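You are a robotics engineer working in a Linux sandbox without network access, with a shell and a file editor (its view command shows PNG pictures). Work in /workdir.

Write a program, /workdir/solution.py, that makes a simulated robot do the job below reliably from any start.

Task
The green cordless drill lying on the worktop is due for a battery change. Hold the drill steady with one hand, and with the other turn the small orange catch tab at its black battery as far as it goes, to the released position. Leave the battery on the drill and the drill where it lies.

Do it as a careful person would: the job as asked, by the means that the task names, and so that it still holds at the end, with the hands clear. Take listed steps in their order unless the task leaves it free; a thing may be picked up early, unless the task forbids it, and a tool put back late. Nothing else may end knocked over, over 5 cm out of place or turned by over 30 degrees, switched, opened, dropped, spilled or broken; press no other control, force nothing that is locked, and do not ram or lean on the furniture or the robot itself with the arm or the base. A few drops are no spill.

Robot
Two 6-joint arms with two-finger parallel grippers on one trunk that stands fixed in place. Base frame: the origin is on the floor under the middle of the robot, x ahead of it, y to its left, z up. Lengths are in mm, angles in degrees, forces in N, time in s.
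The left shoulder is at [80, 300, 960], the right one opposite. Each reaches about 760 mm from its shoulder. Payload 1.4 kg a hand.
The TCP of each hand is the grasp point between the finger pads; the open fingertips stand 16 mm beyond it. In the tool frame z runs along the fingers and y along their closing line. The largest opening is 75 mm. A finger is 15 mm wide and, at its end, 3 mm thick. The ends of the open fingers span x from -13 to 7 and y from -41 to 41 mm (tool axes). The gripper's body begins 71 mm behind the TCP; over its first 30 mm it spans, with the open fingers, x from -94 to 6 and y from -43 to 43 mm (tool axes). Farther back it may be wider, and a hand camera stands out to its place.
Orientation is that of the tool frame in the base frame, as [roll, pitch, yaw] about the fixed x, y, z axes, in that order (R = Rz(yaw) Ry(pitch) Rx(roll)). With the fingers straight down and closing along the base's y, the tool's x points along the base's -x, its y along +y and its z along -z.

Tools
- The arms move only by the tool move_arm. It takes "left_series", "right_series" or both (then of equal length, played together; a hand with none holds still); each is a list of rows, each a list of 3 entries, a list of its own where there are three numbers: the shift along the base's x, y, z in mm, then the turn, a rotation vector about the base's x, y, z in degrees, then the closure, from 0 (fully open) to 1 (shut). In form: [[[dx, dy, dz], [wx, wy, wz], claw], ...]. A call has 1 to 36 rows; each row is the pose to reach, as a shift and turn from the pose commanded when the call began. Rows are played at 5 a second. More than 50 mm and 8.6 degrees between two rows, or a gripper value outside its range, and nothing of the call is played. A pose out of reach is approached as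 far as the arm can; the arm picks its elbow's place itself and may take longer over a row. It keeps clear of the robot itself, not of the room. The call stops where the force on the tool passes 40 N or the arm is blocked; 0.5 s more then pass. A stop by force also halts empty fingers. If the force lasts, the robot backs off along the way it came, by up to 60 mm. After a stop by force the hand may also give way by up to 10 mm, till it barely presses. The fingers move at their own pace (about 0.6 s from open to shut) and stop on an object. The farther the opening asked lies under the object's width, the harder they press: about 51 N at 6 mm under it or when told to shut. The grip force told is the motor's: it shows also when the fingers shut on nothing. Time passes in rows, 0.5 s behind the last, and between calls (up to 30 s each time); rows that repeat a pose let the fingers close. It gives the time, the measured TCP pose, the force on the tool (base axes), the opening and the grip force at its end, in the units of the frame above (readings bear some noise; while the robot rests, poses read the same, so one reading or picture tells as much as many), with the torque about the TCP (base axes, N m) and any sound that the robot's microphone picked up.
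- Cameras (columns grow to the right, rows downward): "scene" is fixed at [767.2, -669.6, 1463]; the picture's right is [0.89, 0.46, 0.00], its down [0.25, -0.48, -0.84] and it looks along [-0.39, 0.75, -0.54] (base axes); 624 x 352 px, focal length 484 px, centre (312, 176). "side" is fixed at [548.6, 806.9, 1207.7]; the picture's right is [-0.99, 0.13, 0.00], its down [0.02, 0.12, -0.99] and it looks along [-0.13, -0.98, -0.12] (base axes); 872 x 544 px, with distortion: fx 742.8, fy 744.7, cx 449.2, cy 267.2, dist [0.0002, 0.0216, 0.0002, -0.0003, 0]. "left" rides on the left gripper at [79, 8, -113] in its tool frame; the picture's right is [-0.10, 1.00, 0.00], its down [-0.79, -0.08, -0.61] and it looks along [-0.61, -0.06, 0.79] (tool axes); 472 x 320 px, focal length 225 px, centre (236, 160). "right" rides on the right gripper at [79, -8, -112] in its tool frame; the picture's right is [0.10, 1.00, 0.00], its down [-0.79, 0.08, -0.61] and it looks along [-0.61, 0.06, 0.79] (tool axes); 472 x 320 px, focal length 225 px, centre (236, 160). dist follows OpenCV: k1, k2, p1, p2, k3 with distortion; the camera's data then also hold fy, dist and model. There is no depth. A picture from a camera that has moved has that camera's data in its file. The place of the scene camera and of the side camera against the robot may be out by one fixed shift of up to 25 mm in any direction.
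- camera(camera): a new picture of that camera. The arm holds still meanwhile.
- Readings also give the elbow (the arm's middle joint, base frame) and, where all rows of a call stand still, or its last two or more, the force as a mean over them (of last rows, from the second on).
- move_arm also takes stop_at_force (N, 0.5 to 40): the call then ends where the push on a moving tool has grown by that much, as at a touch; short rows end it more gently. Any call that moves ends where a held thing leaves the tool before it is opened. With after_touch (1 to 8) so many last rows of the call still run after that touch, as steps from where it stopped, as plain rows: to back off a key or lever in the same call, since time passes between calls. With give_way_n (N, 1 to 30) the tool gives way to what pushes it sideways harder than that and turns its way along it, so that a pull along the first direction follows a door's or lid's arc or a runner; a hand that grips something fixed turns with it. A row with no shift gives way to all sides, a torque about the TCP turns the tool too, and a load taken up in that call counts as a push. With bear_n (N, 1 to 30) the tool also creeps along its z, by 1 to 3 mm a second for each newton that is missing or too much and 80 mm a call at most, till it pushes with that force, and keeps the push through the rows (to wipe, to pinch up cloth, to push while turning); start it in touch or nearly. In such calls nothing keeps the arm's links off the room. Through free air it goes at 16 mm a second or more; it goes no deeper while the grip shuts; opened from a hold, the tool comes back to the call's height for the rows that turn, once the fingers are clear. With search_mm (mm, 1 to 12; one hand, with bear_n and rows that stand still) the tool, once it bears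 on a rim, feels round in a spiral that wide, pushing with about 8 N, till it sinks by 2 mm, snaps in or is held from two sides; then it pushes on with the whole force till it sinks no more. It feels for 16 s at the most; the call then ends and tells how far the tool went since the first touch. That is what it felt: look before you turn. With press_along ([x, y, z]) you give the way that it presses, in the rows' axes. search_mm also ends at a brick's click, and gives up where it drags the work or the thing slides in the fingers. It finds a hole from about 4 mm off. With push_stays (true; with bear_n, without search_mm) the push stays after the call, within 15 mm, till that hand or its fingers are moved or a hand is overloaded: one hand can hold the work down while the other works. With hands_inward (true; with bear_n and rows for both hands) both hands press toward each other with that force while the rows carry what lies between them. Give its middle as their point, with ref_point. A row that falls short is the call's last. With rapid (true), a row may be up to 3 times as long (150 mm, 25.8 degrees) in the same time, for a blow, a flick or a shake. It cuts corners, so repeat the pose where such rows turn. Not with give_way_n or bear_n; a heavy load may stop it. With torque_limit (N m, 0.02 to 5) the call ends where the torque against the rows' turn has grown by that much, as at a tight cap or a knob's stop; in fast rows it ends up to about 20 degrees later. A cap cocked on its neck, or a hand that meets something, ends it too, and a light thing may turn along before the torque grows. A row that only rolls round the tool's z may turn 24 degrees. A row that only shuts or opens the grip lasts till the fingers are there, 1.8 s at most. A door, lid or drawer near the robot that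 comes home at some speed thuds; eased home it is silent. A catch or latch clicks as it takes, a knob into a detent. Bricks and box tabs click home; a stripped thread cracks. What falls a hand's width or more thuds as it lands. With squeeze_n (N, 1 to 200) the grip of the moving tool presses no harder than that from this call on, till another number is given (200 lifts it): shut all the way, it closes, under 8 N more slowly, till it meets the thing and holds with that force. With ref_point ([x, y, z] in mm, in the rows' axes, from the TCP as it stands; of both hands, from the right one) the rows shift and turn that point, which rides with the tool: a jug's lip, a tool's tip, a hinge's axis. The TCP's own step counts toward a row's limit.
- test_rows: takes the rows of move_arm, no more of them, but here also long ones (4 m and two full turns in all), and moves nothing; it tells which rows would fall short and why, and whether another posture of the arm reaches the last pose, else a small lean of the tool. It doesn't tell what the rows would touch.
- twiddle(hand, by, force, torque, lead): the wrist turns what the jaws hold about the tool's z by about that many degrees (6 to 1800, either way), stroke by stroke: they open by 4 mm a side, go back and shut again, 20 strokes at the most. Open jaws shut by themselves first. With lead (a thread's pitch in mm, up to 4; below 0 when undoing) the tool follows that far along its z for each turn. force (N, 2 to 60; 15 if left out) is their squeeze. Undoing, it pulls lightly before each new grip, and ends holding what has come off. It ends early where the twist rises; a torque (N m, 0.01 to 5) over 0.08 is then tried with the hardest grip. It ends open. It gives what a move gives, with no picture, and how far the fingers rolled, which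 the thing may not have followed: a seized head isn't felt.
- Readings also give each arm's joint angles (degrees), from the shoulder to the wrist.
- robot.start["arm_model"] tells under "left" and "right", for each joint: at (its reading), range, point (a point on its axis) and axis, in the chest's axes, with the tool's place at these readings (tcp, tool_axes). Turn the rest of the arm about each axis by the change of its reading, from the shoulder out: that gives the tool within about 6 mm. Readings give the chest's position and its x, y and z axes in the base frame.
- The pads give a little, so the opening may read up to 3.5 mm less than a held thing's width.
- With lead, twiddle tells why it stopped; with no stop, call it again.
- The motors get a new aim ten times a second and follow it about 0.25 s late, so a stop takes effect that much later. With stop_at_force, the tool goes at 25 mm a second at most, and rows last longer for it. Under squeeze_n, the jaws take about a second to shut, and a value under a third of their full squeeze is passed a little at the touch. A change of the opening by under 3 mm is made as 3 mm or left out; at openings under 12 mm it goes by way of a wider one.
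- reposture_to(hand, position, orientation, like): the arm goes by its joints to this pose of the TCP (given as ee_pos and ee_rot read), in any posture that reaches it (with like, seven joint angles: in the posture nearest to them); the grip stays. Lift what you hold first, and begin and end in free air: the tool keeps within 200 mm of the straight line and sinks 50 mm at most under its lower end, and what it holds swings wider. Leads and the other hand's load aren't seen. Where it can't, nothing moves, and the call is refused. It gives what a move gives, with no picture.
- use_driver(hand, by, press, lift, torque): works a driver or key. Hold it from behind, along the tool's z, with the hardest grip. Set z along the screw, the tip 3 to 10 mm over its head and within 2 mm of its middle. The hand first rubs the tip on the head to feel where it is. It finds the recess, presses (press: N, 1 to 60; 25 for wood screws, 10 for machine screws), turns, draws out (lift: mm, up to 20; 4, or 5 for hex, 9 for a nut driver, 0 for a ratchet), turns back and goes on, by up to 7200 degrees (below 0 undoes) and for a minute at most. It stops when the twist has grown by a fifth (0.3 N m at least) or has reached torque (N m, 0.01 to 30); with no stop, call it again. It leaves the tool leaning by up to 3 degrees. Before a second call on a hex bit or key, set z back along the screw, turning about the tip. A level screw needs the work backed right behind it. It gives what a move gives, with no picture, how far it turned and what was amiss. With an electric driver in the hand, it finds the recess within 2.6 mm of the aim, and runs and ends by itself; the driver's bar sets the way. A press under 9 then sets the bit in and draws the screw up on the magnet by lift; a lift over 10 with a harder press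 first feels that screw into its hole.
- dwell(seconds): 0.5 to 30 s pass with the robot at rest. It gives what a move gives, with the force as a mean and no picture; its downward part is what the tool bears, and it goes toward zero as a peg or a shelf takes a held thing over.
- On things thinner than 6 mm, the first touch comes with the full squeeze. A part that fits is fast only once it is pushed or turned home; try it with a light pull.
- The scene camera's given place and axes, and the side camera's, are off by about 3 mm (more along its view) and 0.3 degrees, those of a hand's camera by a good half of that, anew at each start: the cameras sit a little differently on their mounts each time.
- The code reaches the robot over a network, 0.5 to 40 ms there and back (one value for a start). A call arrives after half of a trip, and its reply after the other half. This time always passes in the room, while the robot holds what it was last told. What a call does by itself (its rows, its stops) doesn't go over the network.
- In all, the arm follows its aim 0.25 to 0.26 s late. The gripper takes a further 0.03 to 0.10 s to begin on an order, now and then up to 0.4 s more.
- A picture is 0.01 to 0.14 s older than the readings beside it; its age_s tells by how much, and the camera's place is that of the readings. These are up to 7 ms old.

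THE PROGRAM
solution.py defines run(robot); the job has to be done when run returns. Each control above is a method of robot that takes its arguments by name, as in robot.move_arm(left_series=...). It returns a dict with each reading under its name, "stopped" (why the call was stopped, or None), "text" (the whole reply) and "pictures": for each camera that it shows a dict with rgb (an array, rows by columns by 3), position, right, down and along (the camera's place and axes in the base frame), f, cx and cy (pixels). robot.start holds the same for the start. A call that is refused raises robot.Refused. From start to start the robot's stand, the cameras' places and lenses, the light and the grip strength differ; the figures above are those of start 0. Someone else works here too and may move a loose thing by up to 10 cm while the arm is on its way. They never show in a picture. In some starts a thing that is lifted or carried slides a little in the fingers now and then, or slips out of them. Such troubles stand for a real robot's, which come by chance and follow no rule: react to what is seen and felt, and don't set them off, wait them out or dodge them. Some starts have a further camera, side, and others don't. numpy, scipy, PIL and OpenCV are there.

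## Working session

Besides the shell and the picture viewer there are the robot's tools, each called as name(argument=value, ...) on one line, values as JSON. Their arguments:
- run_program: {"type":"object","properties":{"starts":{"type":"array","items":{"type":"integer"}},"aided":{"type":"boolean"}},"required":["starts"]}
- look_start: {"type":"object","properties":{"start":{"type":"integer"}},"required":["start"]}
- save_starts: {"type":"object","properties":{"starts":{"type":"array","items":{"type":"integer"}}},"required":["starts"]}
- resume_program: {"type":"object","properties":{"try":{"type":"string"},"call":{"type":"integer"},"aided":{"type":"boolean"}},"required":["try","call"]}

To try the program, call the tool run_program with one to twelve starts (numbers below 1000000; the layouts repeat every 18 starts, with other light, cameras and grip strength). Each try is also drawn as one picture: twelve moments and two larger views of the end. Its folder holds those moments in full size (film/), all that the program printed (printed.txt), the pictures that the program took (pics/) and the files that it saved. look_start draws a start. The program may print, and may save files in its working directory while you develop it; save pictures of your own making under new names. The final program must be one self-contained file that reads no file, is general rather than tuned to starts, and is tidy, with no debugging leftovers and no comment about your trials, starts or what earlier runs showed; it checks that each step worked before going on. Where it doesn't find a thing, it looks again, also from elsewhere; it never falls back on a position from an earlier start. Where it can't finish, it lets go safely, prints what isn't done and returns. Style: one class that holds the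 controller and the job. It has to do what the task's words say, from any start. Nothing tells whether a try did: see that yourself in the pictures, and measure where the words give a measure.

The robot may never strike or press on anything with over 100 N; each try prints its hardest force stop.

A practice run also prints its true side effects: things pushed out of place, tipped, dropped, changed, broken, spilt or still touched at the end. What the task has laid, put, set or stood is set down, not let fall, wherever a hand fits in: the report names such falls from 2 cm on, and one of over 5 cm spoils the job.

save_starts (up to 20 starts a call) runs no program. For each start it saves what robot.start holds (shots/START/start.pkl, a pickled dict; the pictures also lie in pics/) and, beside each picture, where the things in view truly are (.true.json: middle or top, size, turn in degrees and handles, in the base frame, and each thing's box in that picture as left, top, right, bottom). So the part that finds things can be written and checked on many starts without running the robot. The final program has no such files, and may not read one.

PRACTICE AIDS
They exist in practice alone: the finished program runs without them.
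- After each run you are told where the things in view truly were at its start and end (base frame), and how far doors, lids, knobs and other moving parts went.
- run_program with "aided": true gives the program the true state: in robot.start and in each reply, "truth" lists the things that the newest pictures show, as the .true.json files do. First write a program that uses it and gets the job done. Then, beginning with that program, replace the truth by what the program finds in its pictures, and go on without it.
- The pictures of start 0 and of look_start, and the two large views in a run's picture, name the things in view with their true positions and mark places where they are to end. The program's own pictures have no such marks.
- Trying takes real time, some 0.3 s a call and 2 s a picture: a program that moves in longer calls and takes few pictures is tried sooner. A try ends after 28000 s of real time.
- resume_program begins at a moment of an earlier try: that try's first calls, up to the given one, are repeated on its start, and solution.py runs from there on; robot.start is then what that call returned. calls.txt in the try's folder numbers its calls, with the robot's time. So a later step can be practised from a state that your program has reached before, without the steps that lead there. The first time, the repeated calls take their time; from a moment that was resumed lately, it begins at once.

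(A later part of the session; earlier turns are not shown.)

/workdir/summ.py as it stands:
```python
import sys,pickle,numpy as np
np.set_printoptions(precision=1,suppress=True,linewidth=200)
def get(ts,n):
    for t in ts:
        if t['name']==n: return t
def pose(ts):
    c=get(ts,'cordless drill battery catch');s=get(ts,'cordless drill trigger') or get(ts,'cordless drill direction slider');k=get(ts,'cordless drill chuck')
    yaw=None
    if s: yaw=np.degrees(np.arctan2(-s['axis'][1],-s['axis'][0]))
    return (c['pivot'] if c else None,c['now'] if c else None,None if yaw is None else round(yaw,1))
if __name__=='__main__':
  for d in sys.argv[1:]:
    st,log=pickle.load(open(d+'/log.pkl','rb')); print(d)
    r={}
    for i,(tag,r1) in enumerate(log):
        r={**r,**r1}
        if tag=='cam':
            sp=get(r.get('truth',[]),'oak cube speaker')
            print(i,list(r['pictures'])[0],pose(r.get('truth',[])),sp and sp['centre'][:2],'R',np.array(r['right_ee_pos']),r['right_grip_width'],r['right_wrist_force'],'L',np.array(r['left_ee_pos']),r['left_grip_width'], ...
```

```bash
cd /workdir && wc -l final.py && cat final.py
```

```text
728 final.py
"""Turn the battery catch of a cordless drill to its released position.

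The right hand grips the drill's handle and holds it down on the worktop. The left hand pinches the
catch's tab and carries it round its pivot to the stop. The drill is found by fitting a model of its
shape to the pictures, and each hand is guided by its own camera, so that the arm's errors drop out.

Drill frame: origin on the catch's pivot, half way through the drill; x toward the chuck, y toward
the battery's base, z up. Lengths are in mm, angles in degrees. A pose is a pair (rotation, place).
"""
import itertools

import cv2
import numpy as np
from scipy.spatial import ConvexHull
from scipy.spatial.transform import Rotation

HANDS = ("left", "right")
JOINTS = [0, 1, 3, 4, 5, 6]                  # the six that move, of the seven that are read
FINGERS_DOWN = np.diag([-1.0, 1.0, -1.0])
FULL_OPENING = 75.0

# The drill, in its own frame.
MIDDLE = np.array([-30.0, -55.0, 0.0])
HANDLE = np.array([-57.0, -45.0, 0.0])       # where it is held, well away from the trigger
TAB = np.array([9.0, 51.5, 1.0])             # where the shut catch is pinched
HALF_THICKNESS = 28.0
CATCH_TRAVEL = 60.0                          # clockwise from above
NEAR_STOP, RELEASED = 54.0, 58.0             # as seen along the fingers, and as seen from above

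# The work.
GRIP_N = 45.0
HOLD_DOWN_N = 18.0
BRACE_GAIN = 1.5
PINCH_N = 15.0
PINCH_OPENING = 36.0
HELD_WIDTHS = {"right": (36.0, 64.0), "left": (14.0, 28.0)}
STAND_OFF = {"right": 110.0, "left": 80.0}

# Surfaces, and how they differ from the worktop in log(red/green), log(green/blue), log(brightness).
WOOD, GREEN, BLACK, ORANGE, ROBOT = range(5)
SHADES = np.array([[0, 0, 0], [-1.1, -.2, -.9], [-.2, -.35, -1.4], [.5, .65, 0], [-.2, -.35, -1.1]])
SHADE_WEIGHTS = np.array([1.6, .6, .7], "f4")
POOR_FIT, FAIR_FIT, GOOD_FIT = .45, .56, .72 # share of the model's outline that meets the picture's edges


def turn(x=0.0, y=0.0, z=0.0):
    """Rotation matrix of a rotation vector."""
    return Rotation.from_rotvec(np.radians([x, y, z])).as_matrix()


def turn_between(start, end):
    """Rotation vector that takes one orientation to another."""
    return np.degrees(Rotation.from_matrix(end @ start.T).as_rotvec())


def levelled(rotation):
    """The part of a rotation that is about the vertical."""
    return turn(z=np.degrees(np.arctan2(rotation[1, 0] - rotation[0, 1], rotation[0, 0] + rotation[1, 1])))


class CatchRelease:
    def __init__(self, robot):
        self.robot = robot
        self.now = dict(robot.start)
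        self.fixed_cameras = [name for name in ("scene", "side") if name in robot.start["pictures"]]
        self.aim = {hand: self.pose(hand) for hand in HANDS}
        self.opening = {hand: FULL_OPENING for hand in HANDS}
        self.model = self.drill_model()
        self.drill = None                    # pose in the base frame, good to a few centimetres
        self.seen = {}                       # pose as each hand's camera and readings have it
        self.angle = 0.0                     # of the catch
        self.style = {}                      # how each hand is turned for its grip
        self.held_at = None                  # the right hand's pose as it took hold
        self.at_drill = set()                # hands that have come closer than their stand-off

    # ------------------------------------------------------------------ the job

    def run(self):
        try:
            trouble = self.work()
        except self.robot.Refused as refusal:
            trouble = f"the robot refused a move ({refusal})"
        try:
            self.let_go("left")
            self.let_go("right")
            self.park()
        except self.robot.Refused as refusal:
            print(f"Not done: the hands may not be clear, a move was refused ({refusal}).")
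        if trouble:
            print(f"Not done: the catch is not known to be released, because {trouble}.")
        else:
            print("Done: the catch is at its released stop, and the hands are clear.")

    def work(self):
        """Returns None once the catch is released, else what stood in the way."""
        trouble = None
        for _ in range(5):
            if trouble:
                print(f"Starting again, because {trouble}.")
            self.park()
            trouble = self.find_drill() or self.hold_drill() or self.release_catch()
            self.let_go("left")
            self.let_go("right")
            trouble = trouble or self.check_catch()
            if not trouble:
                break
        return trouble

    def find_drill(self):
        """Looks with the fixed cameras, and failing that with the hands' from above the worktop."""
        for camera in self.fixed_cameras:
            if self.survey(camera):
                return None
        for hand in HANDS:
            side = 1 if hand == "left" else -1
            for x, y, yaw in ((330, 170, 25), (300, 300, 40), (330, 170, 0)):
                above = turn(z=-side * yaw) @ turn(y=-20) @ FINGERS_DOWN, self.chest() + [x, side * y, 130]
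                if self.travel(hand, above, self.joints(hand)) and self.survey(hand):
                    self.park()
                    return None
            self.park()
        return "the drill was not found"

    def hold_drill(self):
        trouble = self.approach("right", self.drill, (50, 0))
        if trouble:
            return trouble
        self.set_opening("right", 0, squeeze_n=GRIP_N)
        if not self.holds("right"):
            return "the right hand did not close on the handle"
        self.held_at = self.pose("right")
        unloaded = self.now["right_wrist_force"][2]
        for _ in range(8):
            if not self.brace([0, 0, -6.5]) or self.now["right_wrist_force"][2] - unloaded > HOLD_DOWN_N:
                break
        if not self.look("right") or np.linalg.norm(self.miss("right", 0)) > 14:
            return "the drill does not sit in the right hand as it should"
        return None

    def holds(self, hand):
        narrowest, widest = HELD_WIDTHS[hand]
        return narrowest < self.now[hand + "_grip_width"] < widest

    def brace(self, shift=(0, 0, 0), yaw=0):
        """Leans the right hand's aim further by this much, and against whatever has pushed the soft
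        arm off the place where it took hold. The lean stays too small to drag the drill."""
        (rotation, place), aim, now = self.held_at, self.aim["right"], self.pose("right")
        twist = turn_between(rotation, aim[0]) + BRACE_GAIN * turn_between(now[0], rotation) + [0, 0, yaw]
        shift = aim[1] - place + BRACE_GAIN * (place - now[1]) * [1, 1, 0] + shift
        lean = turn(*np.clip(twist, -4, 4)) @ rotation, place + np.clip(shift, [-8, -8, -52], 8)
        return self.move_to("right", lean, step=5)

    def release_catch(self):
        rotation, place = self.seen["right"]
        trouble = None
        for _ in range(3):
            if trouble:
                print(f"Taking the tab again, because {trouble}.")
            trouble = self.approach("left", (levelled(rotation), place), (50, 24, 0))
            if trouble:
                break
            self.set_opening("left", 0, squeeze_n=PINCH_N)
            trouble = self.turn_catch()
            self.let_go("left")
            if not trouble or (self.look("left") and self.angle > RELEASED):
                return None
            if not self.holds("right"):
                break
        return trouble

    def turn_catch(self):
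        """Draws the pinched tab along its arc. The arm is soft, so the pull is set by how far the aim
        leads the hand: the lead shrinks while the catch runs and grows while it resists."""
        start = self.seen["left"][1]
        lead, stalls = 12, 0
        self.brace(-5 * self.ahead(), yaw=3)
        for _ in range(30):
            if not self.holds("left"):
                return "the tab is not between the fingers"
            if not self.holds("right"):
                return "the right hand lost the handle"
            before = self.angle
            self.pull(lead)
            self.brace()
            if not self.look("left"):
                return "the left camera lost the drill"
            if np.linalg.norm((self.seen["left"][1] - start)[:2]) > 20:
                return "the drill came along with the tab"
            if self.angle - before > 7:
                lead = max(7, lead - 3)
            elif self.angle - before < 2:
                stalls += self.angle > NEAR_STOP
                if stalls >= (1 if self.angle > CATCH_TRAVEL - 1 else 2):
                    return None
                if lead >= 27:
                    break
                lead += 3
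        return "the catch did not come to its stop"

    def ahead(self):
        """The way that the tab goes next."""
        way = levelled(self.seen["left"][0]) @ turn(z=-self.angle - 5) @ np.cross(TAB, [0, 0, 1])
        return way / np.linalg.norm(way)

    def pull(self, lead):
        rotation, place = self.goal("left", 0)
        place = place + lead * self.ahead()
        place[2] = self.aim["left"][1][2]
        self.move_to("left", (turn(z=-3) @ rotation, place), step=4)

    def check_catch(self):
        """Looks from above, once both hands have let go."""
        if not (self.look("right") or self.look("left")):
            return "the drill was not seen after letting go"
        return None if self.angle > RELEASED else f"the catch stands at {self.angle:.0f} degrees"

    def let_go(self, hand):
        """Takes the load off the hand, opens it and draws it back the way it came."""
        if hand not in self.at_drill:
            return
        self.move_to(hand, self.pose(hand), step=5)
        self.set_opening(hand, PINCH_OPENING + 2 if hand == "left" else FULL_OPENING)
        rotation, place = self.pose(hand)
        first = rotation, place - 30 * rotation[:, 2] + [0, 0, 6]
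        self.move_to(hand, first, step=8)
        self.move_to(hand, self.goal(hand, STAND_OFF[hand]))
        self.at_drill.discard(hand)

    def park(self):
        """Brings the hands up and back, out of the cameras' way."""
        for hand in HANDS:
            side = 1 if hand == "left" else -1
            rest = turn(y=-25) @ FINGERS_DOWN, self.chest() + [290, side * 300, 150]
            if np.linalg.norm(self.pose(hand)[1] - rest[1]) > 40:
                self.travel(hand, rest, [0, 0, 110, 45, 90, 0])

    # ------------------------------------------------------------------ bringing a hand to the drill

    @staticmethod
    def hold_pose(style, back):
        """The right hand astride the handle, drawn back along its fingers, in the drill's frame."""
        lean, side = style

        def facing(degrees):
            return turn(z=5) @ turn(y=-degrees) @ turn(x=side) @ FINGERS_DOWN @ turn(z=-90)
        return facing(lean + back / 10), HANDLE - (7 + back) * facing(lean)[:, 2]

    @staticmethod
    def pinch_pose(headings, back, angle):
        """The left hand with a finger above and below the tab, drawn back and up, in the drill's frame."""
        rotation = turn(z=np.interp(angle, (0, CATCH_TRAVEL), headings)) @ turn(y=-65) @ FINGERS_DOWN @ turn(z=-90)
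        aside = max(0, back - 25) * np.array([-.4, 0, .8])
        return rotation, turn(z=-angle) @ TAB - (5 + back) * rotation[:, 2] + aside

    def goal(self, hand, back, style=None, angle=None):
        style = self.style[hand] if style is None else style
        angle = self.angle if angle is None else angle
        local = self.hold_pose(style, back) if hand == "right" else self.pinch_pose(style, back, angle)
        rotation, place = self.seen[hand]
        return rotation @ local[0], place + rotation @ local[1]

    def miss(self, hand, back):
        return self.goal(hand, back)[1] - self.pose(hand)[1]

    @staticmethod
    def working_joints(hand):
        return [20, 30, 70, 60, 90, -90] if hand == "right" else [30, 30, 90, 0, 90, 90]

    def choose_style(self, hand):
        """Takes the first way of turning the hand that the arm reaches throughout with room to spare."""
        if hand == "right":
            styles = list(itertools.product(range(10, 45, 5), (5, -5)))
            stages = [(back, 0) for back in (STAND_OFF[hand], 50, 0)]
        else:
            styles = [(-66, -88), (-65, -77), (-55, -67), (-75, -100)]
            stages = list(itertools.product((STAND_OFF[hand], 0), (0, CATCH_TRAVEL)))
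        room = [min(8, *(self.reach(hand, self.goal(hand, back, style, angle), self.working_joints(hand))[1]
                         for back, angle in stages)) for style in styles]
        self.style[hand] = styles[int(np.argmax(room))]
        return max(room) > 1

    def approach(self, hand, guess, stages):
        """Goes to the stand-off and then in by stages, looking at the drill anew after each move."""
        stand_off = STAND_OFF[hand]
        self.opening[hand] = PINCH_OPENING if hand == "left" else FULL_OPENING
        self.seen[hand] = guess
        for _ in range(4):
            if not self.choose_style(hand) or not self.travel(hand, self.goal(hand, stand_off),
                                                              self.working_joints(hand)):
                return f"the {hand} hand cannot reach the drill"
            if not self.look(hand, afresh=True):
                return f"the {hand} camera did not see the drill"
            if np.linalg.norm(self.miss(hand, stand_off)) < 30 and self.choose_style(hand):
                break
        else:
            return "the drill does not stay in its place"
        self.at_drill.add(hand)
        for back in stages + (0, 0, 0):
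            self.settle(hand, back)
            expected = self.seen[hand]
            if not self.look(hand):
                return f"the {hand} camera lost the drill"
            miss = np.linalg.norm(self.miss(hand, back))
            if miss > 14:
                self.seen[hand] = expected   # so that the hand leaves by the way it came
                return f"the {hand} hand and the drill are not where they should be"
            if back == 0 and miss < 3:
                return None
        return None if miss < 5 else f"the {hand} hand did not get to its place"

    def settle(self, hand, back):
        """Moves the aim till the readings are at the goal: friction leaves the hand short of its aim."""
        rotation, place = self.goal(hand, back)
        for _ in range(4):
            miss = self.miss(hand, back)
            if np.linalg.norm(miss) < (1.5 if back < 30 else 4):
                return
            lead = np.clip(self.aim[hand][1] - self.pose(hand)[1], -14, 14)
            lead[(lead * miss < 0) & (np.abs(miss) > 1)] = 0
            if not self.move_to(hand, (rotation, place + lead), step=10, stop_at_force=25):
                return

    # ------------------------------------------------------------------ moving

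    def chest(self):
        return np.array(self.now["chest position"], float)
< truncated lines 329-492 >
...         by_shift = view["focal"] / depth * np.c_[normals, -(normals * local[:, :2] / depth).sum(1)]
            by_shift = by_shift @ view["axes"].T
            by_turn = np.radians(np.cross(points - place, by_shift))
            jacobian = np.c_[by_shift, by_turn, -(by_turn @ rotation[:, 2]) * outline["on_catch"]]
            drift = np.r_[place - pose[1], turn_between(pose[0], rotation), angle - first_angle]
            step = np.zeros(7)
            for k in range(6):
                scale = max(1.5, reach * .8 * .75 ** k)
                trust = weights / (1 + ((offsets - jacobian @ step) / scale) ** 2) ** 2 / 2.25
                step = np.linalg.solve(jacobian.T @ (jacobian * trust[:, None]) + prior,
                                       jacobian.T @ (trust * offsets) - prior @ drift)
            place, rotation, angle = place + step[:3], turn(*step[3:6]) @ rotation, angle + step[6]
        fitting = (weights > 0) & (np.abs(offsets - jacobian @ step) < 1.3)
        return (rotation, place), angle, fitting[~outline["on_catch"]].mean()

    def outline(self, view, parts, only_catch=False):
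        """Points on the visible borders between unlike surfaces, with their normals in the picture."""
        points, normals, owners = [np.zeros((0, 3))], [np.zeros((0, 2))], [np.zeros(0, int)]
        for index, part in enumerate(parts):
            corners = self.in_front(view, part["corners"])
            if len(corners) < 4 or (only_catch and not part["on_catch"]):
                continue
            pixels, depth = self.project(view, corners)
            a = cv2.convexHull(pixels.astype("f4"), returnPoints=False)[:, 0]
            b = np.roll(a, -1)
            sides = pixels[b] - pixels[a]
            lengths = np.linalg.norm(sides, axis=1) + 1e-9
            ends = np.r_[0, np.cumsum(lengths)]
            marks = np.arange(.5, ends[-1], 1.5 if part["on_catch"] else 3)
            k = np.searchsorted(ends, marks) - 1
            share = (marks - ends[k]) / lengths[k]
            share = share * depth[a[k]] / (share * depth[a[k]] + (1 - share) * depth[b[k]])
            points.append(corners[a[k]] + (corners[b[k]] - corners[a[k]]) * share[:, None])
            normals.append(np.c_[sides[k, 1], -sides[k, 0]] / lengths[k, None])
            owners.append(np.full(len(k), index))
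        points, normals, owners = map(np.concatenate, (points, normals, owners))
        pixels, depth = self.project(view, points)
        keep = ((pixels > 4) & (pixels < np.array(view["rgb"].shape[1::-1]) - 5)).all(1)
        points, normals, owners, pixels, depth = (a[keep] for a in (points, normals, owners, pixels, depth))

        def beside(things, offset):
            rays = np.c_[(pixels + offset * normals - view["centre"]) / view["focal"], np.ones(len(pixels))]
            return self.cast(things, view["eye"], rays @ view["axes"].T)
        things = parts + view["hands"]
        surfaces = np.array([thing["surface"] for thing in things] + [WOOD])
        behind, distance = beside(things, .5)
        inner, outer = surfaces[owners], surfaces[behind]
        keep = (beside(things, -.3)[0] == owners) & (inner != outer) & (distance > depth - 3)
        keep &= (surfaces[beside(things, 2)[0]] == outer) & (surfaces[beside(things, -1.5)[0]] == inner)
        keep &= (outer != ROBOT) | (inner == ORANGE)
        keep &= (beside(view["hands"], -4)[1] > depth) & (beside(view["hands"], 4)[1] > depth)
        on_catch = np.array([part["on_catch"] for part in parts])[owners]
        return dict(points=points[keep], normals=normals[keep], on_catch=on_catch[keep],
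                    contrast=(SHADES[inner] - SHADES[outer])[keep])

    def edges(self, view, outline, reach):
        """For each outline point, how far along its normal the expected change of colour lies, and
        how clear it is."""
        pixels, _ = self.project(view, outline["points"])
        normals = outline["normals"]

        def profile(image, offsets):
            line = pixels[:, None] + offsets[..., None] * normals[:, None]
            across = (normals[:, ::-1] * [-1, 1])[:, None]
            return sum(cv2.remap(image, (line + k * across).astype("f4"), None, cv2.INTER_LINEAR,
                                 borderMode=cv2.BORDER_REPLICATE) for k in (-1, 0, 1)) / 3
        count = int(2 * reach) + 5
        marks = np.arange(-count, count + 1) / 2
        shades = profile(view["shades"], marks)
        shades = (shades[:, :-2] + shades[:, 1:-1] + shades[:, 2:]) / 3
        change, marks = shades[:, :-6] - shades[:, 6:], marks[4:-4]
        size = np.linalg.norm(outline["contrast"], axis=1)[:, None]
        expected = (outline["contrast"] / size)[:, None]
        along = (change * expected).sum(2)
        score = (along - .5 * np.linalg.norm(change - along[..., None] * expected, axis=2)) / size
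        peaks = np.pad((score[:, 1:-1] >= score[:, :-2]) & (score[:, 1:-1] >= score[:, 2:]), ((0, 0), (1, 1)))
        best = np.argmax(np.where(peaks, np.minimum(score, .7) * np.exp(-.5 * (marks / reach) ** 2), -1), 1)
        offsets, clear = marks[best], (score * peaks)[np.arange(len(best)), best]
        window = np.arange(-5, 6) / 2
        for _ in range(2):
            rgb = profile(view["rgb"], offsets[:, None] + window)
            slope = np.einsum("ntc,nc->nt", rgb[:, :-1] - rgb[:, 1:], rgb[:, 2] - rgb[:, -3])
            slope = np.maximum(slope, 0) ** 2 * np.hanning(12)[1:-1] + 1e-9
            offsets = offsets + slope @ (window[1:] - .25) / slope.sum(1)
        return offsets, np.clip((clear - .1) / .25, 0, 1)

    def search(self, view, pose, span, step, yaws, lifts, keep):
        """The poses on a grid round 'pose' at which the model's colours best match the picture's."""
        height, width = view["rgb"].shape[:2]
        grid = np.stack(np.meshgrid(np.arange(0, width, 4), np.arange(0, height, 4)), -1)
        rays = np.c_[(grid.reshape(-1, 2) + 1.5 - view["centre"]) / view["focal"], np.ones(grid.size // 2)]
        hidden = self.cast(view["hands"], view["eye"], rays @ view["axes"].T)[0] >= 0
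        hidden = cv2.dilate(hidden.reshape(grid.shape[:2]).astype("u1"), np.ones((3, 3)))
        free = 1 - hidden.repeat(4, 0).repeat(4, 1)[:height, :width, None]
        image = np.pad(np.dstack([view["shades"] * SHADE_WEIGHTS * free, free]), ((1, 1), (1, 1), (0, 0)))
        steps = [np.arange(-(s // step), s // step + 1) * step for s in span]
        middle, found = pose[1] + pose[0] @ MIDDLE, []
        for yaw in yaws:
            rotation = turn(z=yaw) @ pose[0]
            place = middle - rotation @ MIDDLE
            points, shades = self.swatch(view, (rotation, place))
            shifts = np.array(list(itertools.product(*steps, lifts)), float)
            for count, kept in ((48, 400), (200, 40), (len(points), 1)):
                scores = np.concatenate([self.match(view, image, points[:count], shades[:count], shifts[k:k + 4000])
                                         for k in range(0, len(shifts), 4000)])
                shifts = shifts[np.argsort(-scores)[:kept]]
            found.append((scores.max(), (rotation, place + shifts[0])))
        return [pose for _, pose in sorted(found, key=lambda entry: -entry[0])[:keep]]

    def swatch(self, view, pose):
        """Points in random order on the drill and on the worktop next to it, with their shades."""
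        parts, eye = self.drill_parts(pose, self.angle), view["eye"]
        corners = np.vstack([part["corners"] for part in parts]) - eye
        ahead = corners.mean(0) / np.linalg.norm(corners.mean(0))
        right = np.cross(ahead, [0, 0, 1])
        right /= np.linalg.norm(right)
        axes = np.array([right, np.cross(ahead, right), ahead])
        local = corners @ axes.T
        flat = local[:, :2] / np.maximum(local[:, 2:], 30)
        step = np.sqrt(np.ptp(flat, axis=0).prod()) / 44
        grid = np.stack(np.meshgrid(*[np.arange(a.min() - 4 * step, a.max() + 4 * step, step) for a in flat.T]), -1)
        rays = np.c_[grid.reshape(-1, 2), np.ones(grid.size // 2)] @ axes
        hit, distance = self.cast(parts, eye, rays)
        to_worktop = np.minimum((pose[1][2] - HALF_THICKNESS - eye[2]) / np.minimum(rays[:, 2], -1e-3), 2000)
        distance = np.where(hit >= 0, distance, to_worktop)
        near = cv2.dilate((hit >= 0).reshape(grid.shape[:2]).astype("u1"), np.ones((7, 7)))
        chosen = np.random.default_rng(0).permutation(np.flatnonzero(near))
        surfaces = np.array([part["surface"] for part in parts] + [WOOD])[hit[chosen]]
        return eye + rays[chosen] * distance[chosen, None], SHADES[surfaces] * SHADE_WEIGHTS

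    def match(self, view, image, points, shades, shifts):
        """Correlation of the shifted swatch with the picture, marked down where little of it shows."""
        pixels = self.project(view, points + shifts[:, None])[0] + 1.5
        column, row = np.clip(pixels, 0, np.array(image.shape[1::-1]) - 1).astype(int).transpose(2, 0, 1)
        samples = image[row, column]
        seen, free = samples[..., :3], samples[..., 3]
        count, seen_sum, shade_sum = free.sum(1) + 1e-6, seen.sum(1), free @ shades
        both = np.einsum("pnc,nc->p", seen, shades) - (seen_sum * shade_sum).sum(1) / count
        seen_spread = np.einsum("pnc,pnc->p", seen, seen) - (seen_sum ** 2).sum(1) / count + .05 * count
        shade_spread = free @ (shades ** 2).sum(1) - (shade_sum ** 2).sum(1) / count + .02 * count
        return both / np.sqrt(seen_spread * shade_spread) * np.sqrt(np.minimum(1, 2 * count / len(points)))

    @staticmethod
    def project(view, points):
        local = (points - view["eye"]) @ view["axes"]
        return view["centre"] + view["focal"] * local[..., :2] / np.maximum(local[..., 2:], 1), local[..., 2]

    @staticmethod
    def in_front(view, corners, nearest=12):
        """The corners of a convex part, cut off just in front of the camera."""
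        depth = (corners - view["eye"]) @ view["axes"][:, 2] - nearest
        front = depth > 0
        share = depth[front, None] / (depth[front, None] - depth[~front])
        cuts = corners[front, None] + share[..., None] * (corners[~front] - corners[front, None])
        return np.vstack([corners[front], cuts.reshape(-1, 3)])

    @staticmethod
    def cast(parts, eye, rays):
        """For each ray, the first part that it hits (-1 for none) and how far along the ray."""
        hit, nearest = np.full(len(rays), -1), np.full(len(rays), np.inf)
        lengths = np.linalg.norm(rays, axis=1)
        for index, part in enumerate(parts):
            middle = part["corners"].mean(0)
            radius = np.linalg.norm(part["corners"] - middle, axis=1).max()
            middle = middle - eye
            close = np.flatnonzero(middle @ middle - (rays @ middle / lengths) ** 2 < radius ** 2)
            slope = rays[close] @ part["normals"].T
            slope[np.abs(slope) < 1e-9] = 1e-9
            along = (part["offsets"] - part["normals"] @ eye) / slope
            enter, leave = np.where(slope < 0, along, 0).max(1), np.where(slope > 0, along, np.inf).min(1)
            first = (enter < leave) & (enter < nearest[close])
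            hit[close[first]], nearest[close[first]] = index, enter[first]
        return hit, nearest

    # ------------------------------------------------------------------ shapes, as sets of convex parts

    @staticmethod
    def solid(surface, corners, on_catch=False):
        hull = ConvexHull(np.array(corners, float))
        planes = np.unique(np.round(hull.equations, 5), axis=0)
        return dict(surface=surface, on_catch=on_catch, corners=hull.points[hull.vertices],
                    normals=planes[:, :3], offsets=-planes[:, 3])

    @staticmethod
    def placed(parts, pose):
        rotation, place = pose
        return [{**part, "corners": part["corners"] @ rotation.T + place, "normals": part["normals"] @ rotation.T,
                 "offsets": part["offsets"] + part["normals"] @ rotation.T @ place} for part in parts]

    def drill_parts(self, pose, angle):
        body, catch = self.model
        return self.placed(body, pose) + self.placed(catch, (pose[0] @ turn(z=-angle), pose[1]))

    def drill_model(self):
        """The parts of the drill's body, and those of its catch."""
        ball = np.array([turn(z=a) @ turn(y=b)[:, 0] for a in range(0, 360, 30) for b in range(-90, 91, 30)])

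        def slab(outline, half, rounding=0.0, height=0.0):
            corners = np.array([(x, y, height + z) for x, y in outline for z in (-half, half)])
            return (corners[:, None] + rounding * ball).reshape(-1, 3)

        def box(x0, x1, y0, y1):
            return list(itertools.product((x0, x1), (y0, y1)))

        def barrel(*profile):
            return [(x, -132 + r * np.cos(a), r * np.sin(a)) for x, r in profile for a in np.arange(24) * np.pi / 12]
        foot = [(-83.7, 6.4), (-11.6, 6.4), (-11.6, 2.7), (-37.9, -10.3), (-81.6, -10.3)]
        body = {
            "battery": (BLACK, slab(box(-80.1, -11.4, 15.5, 43.3), 20.3, 7.7)),
            "label": (GREEN, slab(box(-75, -17.3, 30.6, 39), .5, height=28.2)),
            "foot": (GREEN, slab(foot, 25.6, 2.5)),
            "handle": (GREEN, slab([(-67.9, -15), (-42.7, -15), (-36, -110), (-57.9, -110)], 11.4, 6)),
            "rubber back": (BLACK, slab([(-77.7, -17), (-74.3, -17), (-65.6, -103)], 12, 6)),
            "rear cap": (BLACK, barrel((-108.2, 17.7), (-101.7, 26.5), (-91.5, 29.4))),
            "housing": (GREEN, barrel((-91.5, 29.4), (-15, 28.8), (10, 27.5), (25.1, 22.2))),
            "clutch ring": (BLACK, barrel((25.1, 24.8), (47.3, 24.6))),
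            "chuck": (BLACK, barrel((47.3, 17.4), (85.5, 17.4))),
            "trigger": (ORANGE, slab(box(-24, -17.1, -96.2, -76.9), 4.8, 3)),
            "hinge": (BLACK, slab(box(-8, 2.9, -3.5, 3.5), 1.5, height=12.2))}
        catch = {
            "lever": slab(box(-1.7, 1.7, 0, 52), 8.7),
            "hook and tab": slab([(-12.2, 52.8), (-12.2, 56.1), (13.1, 56.1), (13.1, 51.1)], 8.5)}
        return ([self.solid(*part) for part in body.values()],
                [self.solid(ORANGE, corners, True) for corners in catch.values()])

    def hand_model(self, opening):
        """Fingers, gripper and wrist in the tool's frame, for telling what they hide."""
        sections = [(15, -4, 3), (-10, -27, 6.5), (-35, -52, 17), (-50, -75, 24), (-55, -92, 24), (-71, -92, 24)]
        shapes = [[(x, side * (opening / 2 + y), z) for z, edge, thickness in sections[a:b]
                   for x in (edge, 6.5) for y in (0, thickness)]
                  for side in (-1, 1) for a, b in ((0, 2), (1, 4), (3, 6))]
        shapes.append(list(itertools.product((-94, 7), (-45, 45), (-90, -60))))
        shapes.append([(-44 + 32 * np.cos(a), 32 * np.sin(a), z)
                       for a in np.arange(8) * np.pi / 4 for z in (-90, -200)])
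        return [self.solid(ROBOT, corners) for corners in shapes]


def run(robot):
    CatchRelease(robot).run()
```

```bash
cd /workdir && ls && cat expB.py && cat wrap.py && cat met.py
```

```text
P.json
P2.json
__pycache__
ba.pkl
ba.py
brief.py
cam.py
cfgs.json
data.pkl
dev.py
exp1.py
expA.py
expB.py
f0.txt
final.py
final_v1.py
final_v2.py
fit3.py
fitdata.pkl
fitmodel.py
fitmodel2.py
kin.py
m.png
m0.png
m1.png
meas0.pkl
meas1.pkl
met.py
mkdata.py
mont.py
pics
prof.py
qs.py
reach.py
rect.py
rh.py
runs
shots
show.py
solution.py
start0
stiff.py
summ.py
t_class.py
t_false.py
t_head.py
t_lean.py
t_meas.py
t_path.py
t_search.py
t_show.py
t_survey.py
t_vis.py
tr.py
truth.py
views.py
vis.py
wrap.py
zoom.py
import sys,os,re,json
sys.path.insert(0,'/workdir')
import wrap,importlib; importlib.reload(wrap)
from wrap import *
import final
class X(Logged):
    def find_drill(s):
        r=super().find_drill()
        if 'off' in s.c: s.drill=turn(z=s.c.get('yaw',0))@s.drill[0],s.drill[1]+s.c.pop('off')
        return r
    def holds(s,h):
        if h=='left' and s.c.get('slip') and s.angle>s.c['slip'][0]: s.c['slip'].pop(0); return False
        return super().holds(h)
    def settle(s,h,back):
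        if h=='right' and back==50 and 'late' in s.c: s.seen[h]=s.seen[h][0],s.seen[h][1]+s.c.pop('late')
        return super().settle(h,back)
def run(robot):
    n=os.getcwd().split('start')[-1]
    c=json.load(open('/workdir/cfgs.json')).get(n,{})
    x=X(robot); x.c=c; x.L('CFG',c)
    if c.get('blind'): x.fixed_cameras=[]
    try: x.run()
    finally: pickle.dump(x.pics,open('pics.pkl','wb'))
import sys,pickle,cv2,numpy as np,importlib
sys.path.insert(0,'/workdir')
import final; importlib.reload(final)
from final import *
from summ import pose as tpose, get
np.set_printoptions(precision=1,suppress=True,linewidth=250)
class Logged(CatchRelease):
    def __init__(s,robot):
        s.f=open('log.txt','w'); s.pics=[]; s.tr=robot.start.get('truth',[]); s.lastq=[]
        cam=robot.camera
        class P:
            start=robot.start; Refused=robot.Refused
            def move_arm(_,**k): return robot.move_arm(**k)
            def camera(_,camera):
                r=cam(camera=camera); s.tr=r.get('truth',[]); s.pic=r['pictures'][camera]; return r
        super().__init__(P())
    def L(s,*a): print(*a,file=s.f,flush=True)
    def move(s,h,path,**o):
        ok=super().move(h,path,**o); n=s.now; R,p=s.pose(h); g='left' if h=='right' else 'right'
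        s.L(' ',sys._getframe(2).f_code.co_name,h[0],'t%.1f'%n['t'],p,'err',p-path[-1][1],turn_between(path[-1][0],R),'F',n[h+'_wrist_force'],'w',n[h+'_grip_width'],n[h+'_grip_force'],'| other',np.array(n[g+'_ee_pos']),n[g+'_wrist_force'],n['stopped'] or '')
        return ok
    def fit(s,*a):
        r=super().fit(*a); s.lastq.append(round(float(r[2]),2)); return r
    def truth(s):
        p,a,y=tpose(s.tr); sp=get(s.tr,'oak cube speaker'); return 'TRUE %s %s yaw %s spk %s'%(p,a,y,sp and sp['centre'][:2])
    def keep(s,h,ok,pose):
        s.pics.append(dict(hand=h,pic=s.pic,ok=ok,R=pose and pose[0],t=pose and pose[1],phi=s.angle,truth=s.tr,hs={k:(s.now[k+'_grip_width'],*s.pose(k)) for k in HANDS}))
    def look(s,h,afresh=False):
        s.lastq=[]; ok=super().look(h,afresh); R,t=s.seen[h]; s.keep(h,ok,(R,t))
        s.L('LOOK',len(s.pics)-1,h,ok,t,turn_between(turn(z=20),R),'phi %.1f'%s.angle,s.lastq,s.truth()); return ok
    def survey(s,c):
        s.lastq=[]; ok=super().survey(c); s.keep(c,ok,s.drill); s.L('SURVEY',len(s.pics)-1,c,ok,s.drill and s.drill[1],s.lastq,s.truth()); return ok
    def choose_style(s,h):
        ok=super().choose_style(h); s.L('style',h,s.style[h],ok); return ok
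def run(robot):
    c=Logged(robot)
    try: c.run()
    finally: pickle.dump(c.pics,open('pics.pkl','wb'))
import sys,pickle,glob,numpy as np,re
from summ import pose as tpose,get
np.set_printoptions(precision=1,suppress=True,linewidth=250)
for d in sorted(sum([glob.glob('runs/'+a+'*') for a in sys.argv[1:]],[])):
    try: P=pickle.load(open(d+'/pics.pkl','rb'))
    except Exception as e: print(d,e); continue
    T=[tpose(p['truth']) for p in P]; S=[get(p['truth'],'oak cube speaker') for p in P]; S=[np.array(s['centre'][:2]) for s in S if s]
    ok=[i for i,t in enumerate(T) if t[0] is not None and t[2] is not None]
    if not ok: print(d,'no truth'); continue
    piv=np.array([T[i][0] for i in ok]); yaw=np.array([T[i][2] for i in ok]); dd=piv-piv[0]
    held=[k for k,i in enumerate(ok) if P[i]['hs']['right'][0]<65]
    g=held[0] if held else 0
    k=np.argmax(np.linalg.norm(dd[:,:2],axis=1))
    log=open(d+'/log.txt').read()
    print(d[5:],re.findall(r'CFG (.*)',log),'grip',dd[g],'%.1f'%(yaw[g]-yaw[0]),'max',dd[k],'%.1f'%(yaw[k]-yaw[0]),'end',dd[-1],'%.1f'%(yaw[-1]-yaw[0]),'ang',T[ok[-1]][1],'spk',S[-1]-S[0] if S else None,'pics',len(P),'stops',log.count('stopped'),re.findall(r't(\d+)\.\d',log)[-1])
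```

```bash
cd /workdir && sed -n 325,495p final.py
```

```text
    def chest(self):
        return np.array(self.now["chest position"], float)

    def pose(self, hand):
        rotation = Rotation.from_euler("xyz", self.now[hand + "_ee_rot"], degrees=True).as_matrix()
        return rotation, np.array(self.now[hand + "_ee_pos"], float)

    def joints(self, hand):
        return np.array(self.now[hand + "_joint angles"], float)[JOINTS]

    def move(self, hand, path, **options):
        """Plays a list of poses. Returns whether it ran to its end."""
        closure = 1 - self.opening[hand] / FULL_OPENING
        for first in range(0, len(path), 36):
            part = path[first:first + 36]
            rotation, place = self.aim[hand]
            rows = [[(p - place).tolist(), turn_between(rotation, r).tolist(), closure] for r, p in part]
            self.now.update(self.robot.move_arm(**{hand + "_series": rows}, **options))
            self.aim[hand] = part[-1]
            if self.now["stopped"]:
                self.aim[hand] = self.pose(hand)
                return False
        return True

    def move_to(self, hand, pose, step=20, **options):
        rotation, place = self.aim[hand]
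        shift, twist = pose[1] - place, turn_between(rotation, pose[0])
        count = int(max(np.linalg.norm(shift) / step, np.linalg.norm(twist) / 5)) + 1
        path = [(turn(*(twist * k)) @ rotation, place + shift * k) for k in np.arange(1, count + 1) / count]
        return self.move(hand, path, **options)

    def set_opening(self, hand, opening, **options):
        self.opening[hand] = opening
        self.move(hand, [self.aim[hand]] * 6, **options)

    def travel(self, hand, pose, like):
        """Goes through free air, evenly in the joints, to the posture near 'like' that reaches the pose."""
        end, room = self.reach(hand, pose, like)
        if room < 0:
            return False
        start, _ = self.reach(hand, self.aim[hand], self.joints(hand))
        count = int(np.abs(end - start).max() / 5) + 1
        while True:
            path = [self.forward(hand, start + (end - start) * k)[0] for k in np.arange(1, count + 1) / count]
            if all(np.linalg.norm(a[1] - b[1]) < 35 and np.linalg.norm(turn_between(a[0], b[0])) < 8
                   for a, b in zip([self.aim[hand]] + path, path)):
                break
            if count > 100:
                return False
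            count += 2
        if self.move(hand, path) and np.linalg.norm(self.pose(hand)[1] - pose[1]) > 14:
            self.aim[hand] = self.pose(hand)
        return np.linalg.norm(self.pose(hand)[1] - pose[1]) < 30

    def forward(self, hand, joints):
        """The tool's pose at these joint angles, and its Jacobian (turns weighed at 200 mm a radian)."""
        arm = self.robot.start["arm_model"][hand]
        rotation, shift, points, axes = np.eye(3), np.zeros(3), [], []
        for k, angle in zip(JOINTS, joints):
            point, axis = np.array(arm["point"][k], float), np.array(arm["axis"][k], float)
            points.append(rotation @ point + shift)
            axes.append(rotation @ axis)
            step = turn(*(axis / np.linalg.norm(axis) * (angle - arm["at"][k])))
            shift, rotation = shift + rotation @ (point - step @ point), rotation @ step
        place = rotation @ arm["tcp"] + shift
        tool = Rotation.from_matrix(rotation @ np.transpose(arm["tool_axes"])).as_matrix()
        jacobian = np.vstack([np.cross(axes, place - points).T, 200 * np.transpose(axes)])
        return (tool, place + self.chest()), jacobian

    def reach(self, hand, pose, like):
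        """Joint angles for a pose, and their least distance from a limit (below 0: out of reach)."""
        low, high = np.array(self.robot.start["arm_model"][hand]["range"], float)[JOINTS].T
        joints = np.array(like, float)
        for _ in range(40):
            (rotation, place), jacobian = self.forward(hand, joints)
            error = np.r_[pose[1] - place, 200 * np.radians(turn_between(rotation, pose[0]))]
            if np.linalg.norm(error) < .2:
                return joints, min((joints - low).min(), (high - joints).min())
            step = np.degrees(np.linalg.solve(jacobian.T @ jacobian + 25 * np.eye(6), jacobian.T @ error))
            joints = np.clip(joints + step / max(1, np.abs(step).max() / 20), low, high)
        return joints, -1

    # ------------------------------------------------------------------ looking

    def survey(self, camera):
        """Searches one picture for the drill, anywhere in the hands' reach."""
        view = self.take(camera)
        spread = [80, 80, 80] + ([3, 3] if camera in HANDS else [.4, .4]) + [10]
        start = np.eye(3), self.chest() + [580, 0, -20] - MIDDLE
        fits = []
        for rough in self.search(view, start, (260, 420), 14, range(0, 360, 15), (-80, 0, 80), keep=4):
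            close = self.search(view, rough, (60, 60), 5, (-8, -4, 0, 4, 8), range(-60, 61, 20), keep=1)[0]
            fits.append(self.fit(view, close, self.angle, spread + [.01], (6, 6, 4, 4, 3, 2.5, 2, 2)))
            if fits[-1][2] > GOOD_FIT:
                break
        (rotation, place), _, quality = max(fits, key=lambda fit: fit[2])
        if quality > FAIR_FIT:
            self.drill = levelled(rotation), place
        return quality > FAIR_FIT

    def look(self, hand, afresh=False):
        """Brings the drill's pose and the catch's angle up to date from a hand's camera."""
        view = self.take(hand)
        expected, reaches = self.seen[hand], (10, 8, 6, 4, 3, 2.5, 2)
        loose, tight = [15] * 3 + [3] * 3 + [5], [4] * 3 + [1] * 3 + [5]
        held = self.holds("right") and not afresh
        good, fair = (FAIR_FIT, POOR_FIT) if held else (GOOD_FIT, FAIR_FIT)
        fits = [] if afresh else [self.fit(view, expected, self.angle, tight, reaches)]
        for span, step in ((48, 4), (126, 6)):
            if any(quality > good for _, _, quality in fits):
                break
            for start in self.search(view, expected, (span, span), step, range(-8, 9, 4), range(-30, 31, 10), keep=3):
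                fits.append(self.fit(view, start, self.angle, loose, reaches))
        pose, _, quality = max(fits, key=lambda fit: fit[2])
        if quality < fair:
            return False
        angle = self.catch_angle(view, pose)
        if angle is None:
            self.seen[hand] = pose
        else:
            self.seen[hand], self.angle, _ = self.fit(view, pose, angle, tight, (3, 2.5, 2))
        return True

    def take(self, camera):
        picture = self.robot.camera(camera=camera)["pictures"][camera]
        rgb, focal = np.asarray(picture["rgb"]), picture["f"]
        if picture.get("dist") is not None:
            ideal = np.array([[focal, 0, picture["cx"]], [0, focal, picture["cy"]], [0, 0, 1]], float)
            lens = ideal.copy()
            lens[1, 1] = picture.get("fy", focal)
            rgb = cv2.undistort(rgb, lens, np.array(picture["dist"], float), None, ideal)
        rgb = cv2.GaussianBlur(rgb.astype("f4"), (0, 0), .6)
        log = np.log(rgb + .1 * np.median(rgb) + 2)
        axes = np.transpose([picture["right"], picture["down"], picture["along"]])
        hands = [part for hand in HANDS
                 for part in self.placed(self.hand_model(self.now[hand + "_grip_width"]), self.pose(hand))]
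        return dict(rgb=rgb, shades=np.dstack([log[..., 0] - log[..., 1], log[..., 1] - log[..., 2], log.mean(2)]),
                    eye=np.array(picture["position"], float), axes=Rotation.from_matrix(axes).as_matrix(),
                    focal=focal, centre=np.array([picture["cx"], picture["cy"]]) - .5, hands=hands)

    def catch_angle(self, view, pose):
        """The angle at which most of the catch's outline meets edges; None if it is hidden."""
        angles, scores = np.arange(0, CATCH_TRAVEL + 4, 3), []
        for angle in angles:
            outline = self.outline(view, self.drill_parts(pose, angle), only_catch=True)
            if not len(outline["points"]):
                scores.append(0)
                continue
            offsets, weights = self.edges(view, outline, 2)
            scores.append(np.sum(weights * np.exp(-(offsets / 1.5) ** 2) - .3))
        return angles[np.argmax(scores)] if max(scores) > 8 else None

    def fit(self, view, pose, angle, spread, reaches):
        """Draws the model's outline onto the picture's edges. 'spread' tells how far the place (3),
        the turn (3) and the catch may be out. Returns pose, angle and the share of outline that fits."""
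        (rotation, place), first_angle = pose, angle
        prior = np.diag(1 / np.array(spread, float) ** 2)
        for reach in reaches:
            outline = self.outline(view, self.drill_parts((rotation, place), angle))
            points, normals = outline["points"], outline["normals"]
            if np.sum(~outline["on_catch"]) < 40:
                return pose, first_angle, 0
            offsets, weights = self.edges(view, outline, reach)
            local = (points - view["eye"]) @ view["axes"]
            depth = local[:, 2:]
            by_shift = view["focal"] / depth * np.c_[normals, -(normals * local[:, :2] / depth).sum(1)]
            by_shift = by_shift @ view["axes"].T
            by_turn = np.radians(np.cross(points - place, by_shift))
            jacobian = np.c_[by_shift, by_turn, -(by_turn @ rotation[:, 2]) * outline["on_catch"]]
            drift = np.r_[place - pose[1], turn_between(pose[0], rotation), angle - first_angle]
            step = np.zeros(7)
```

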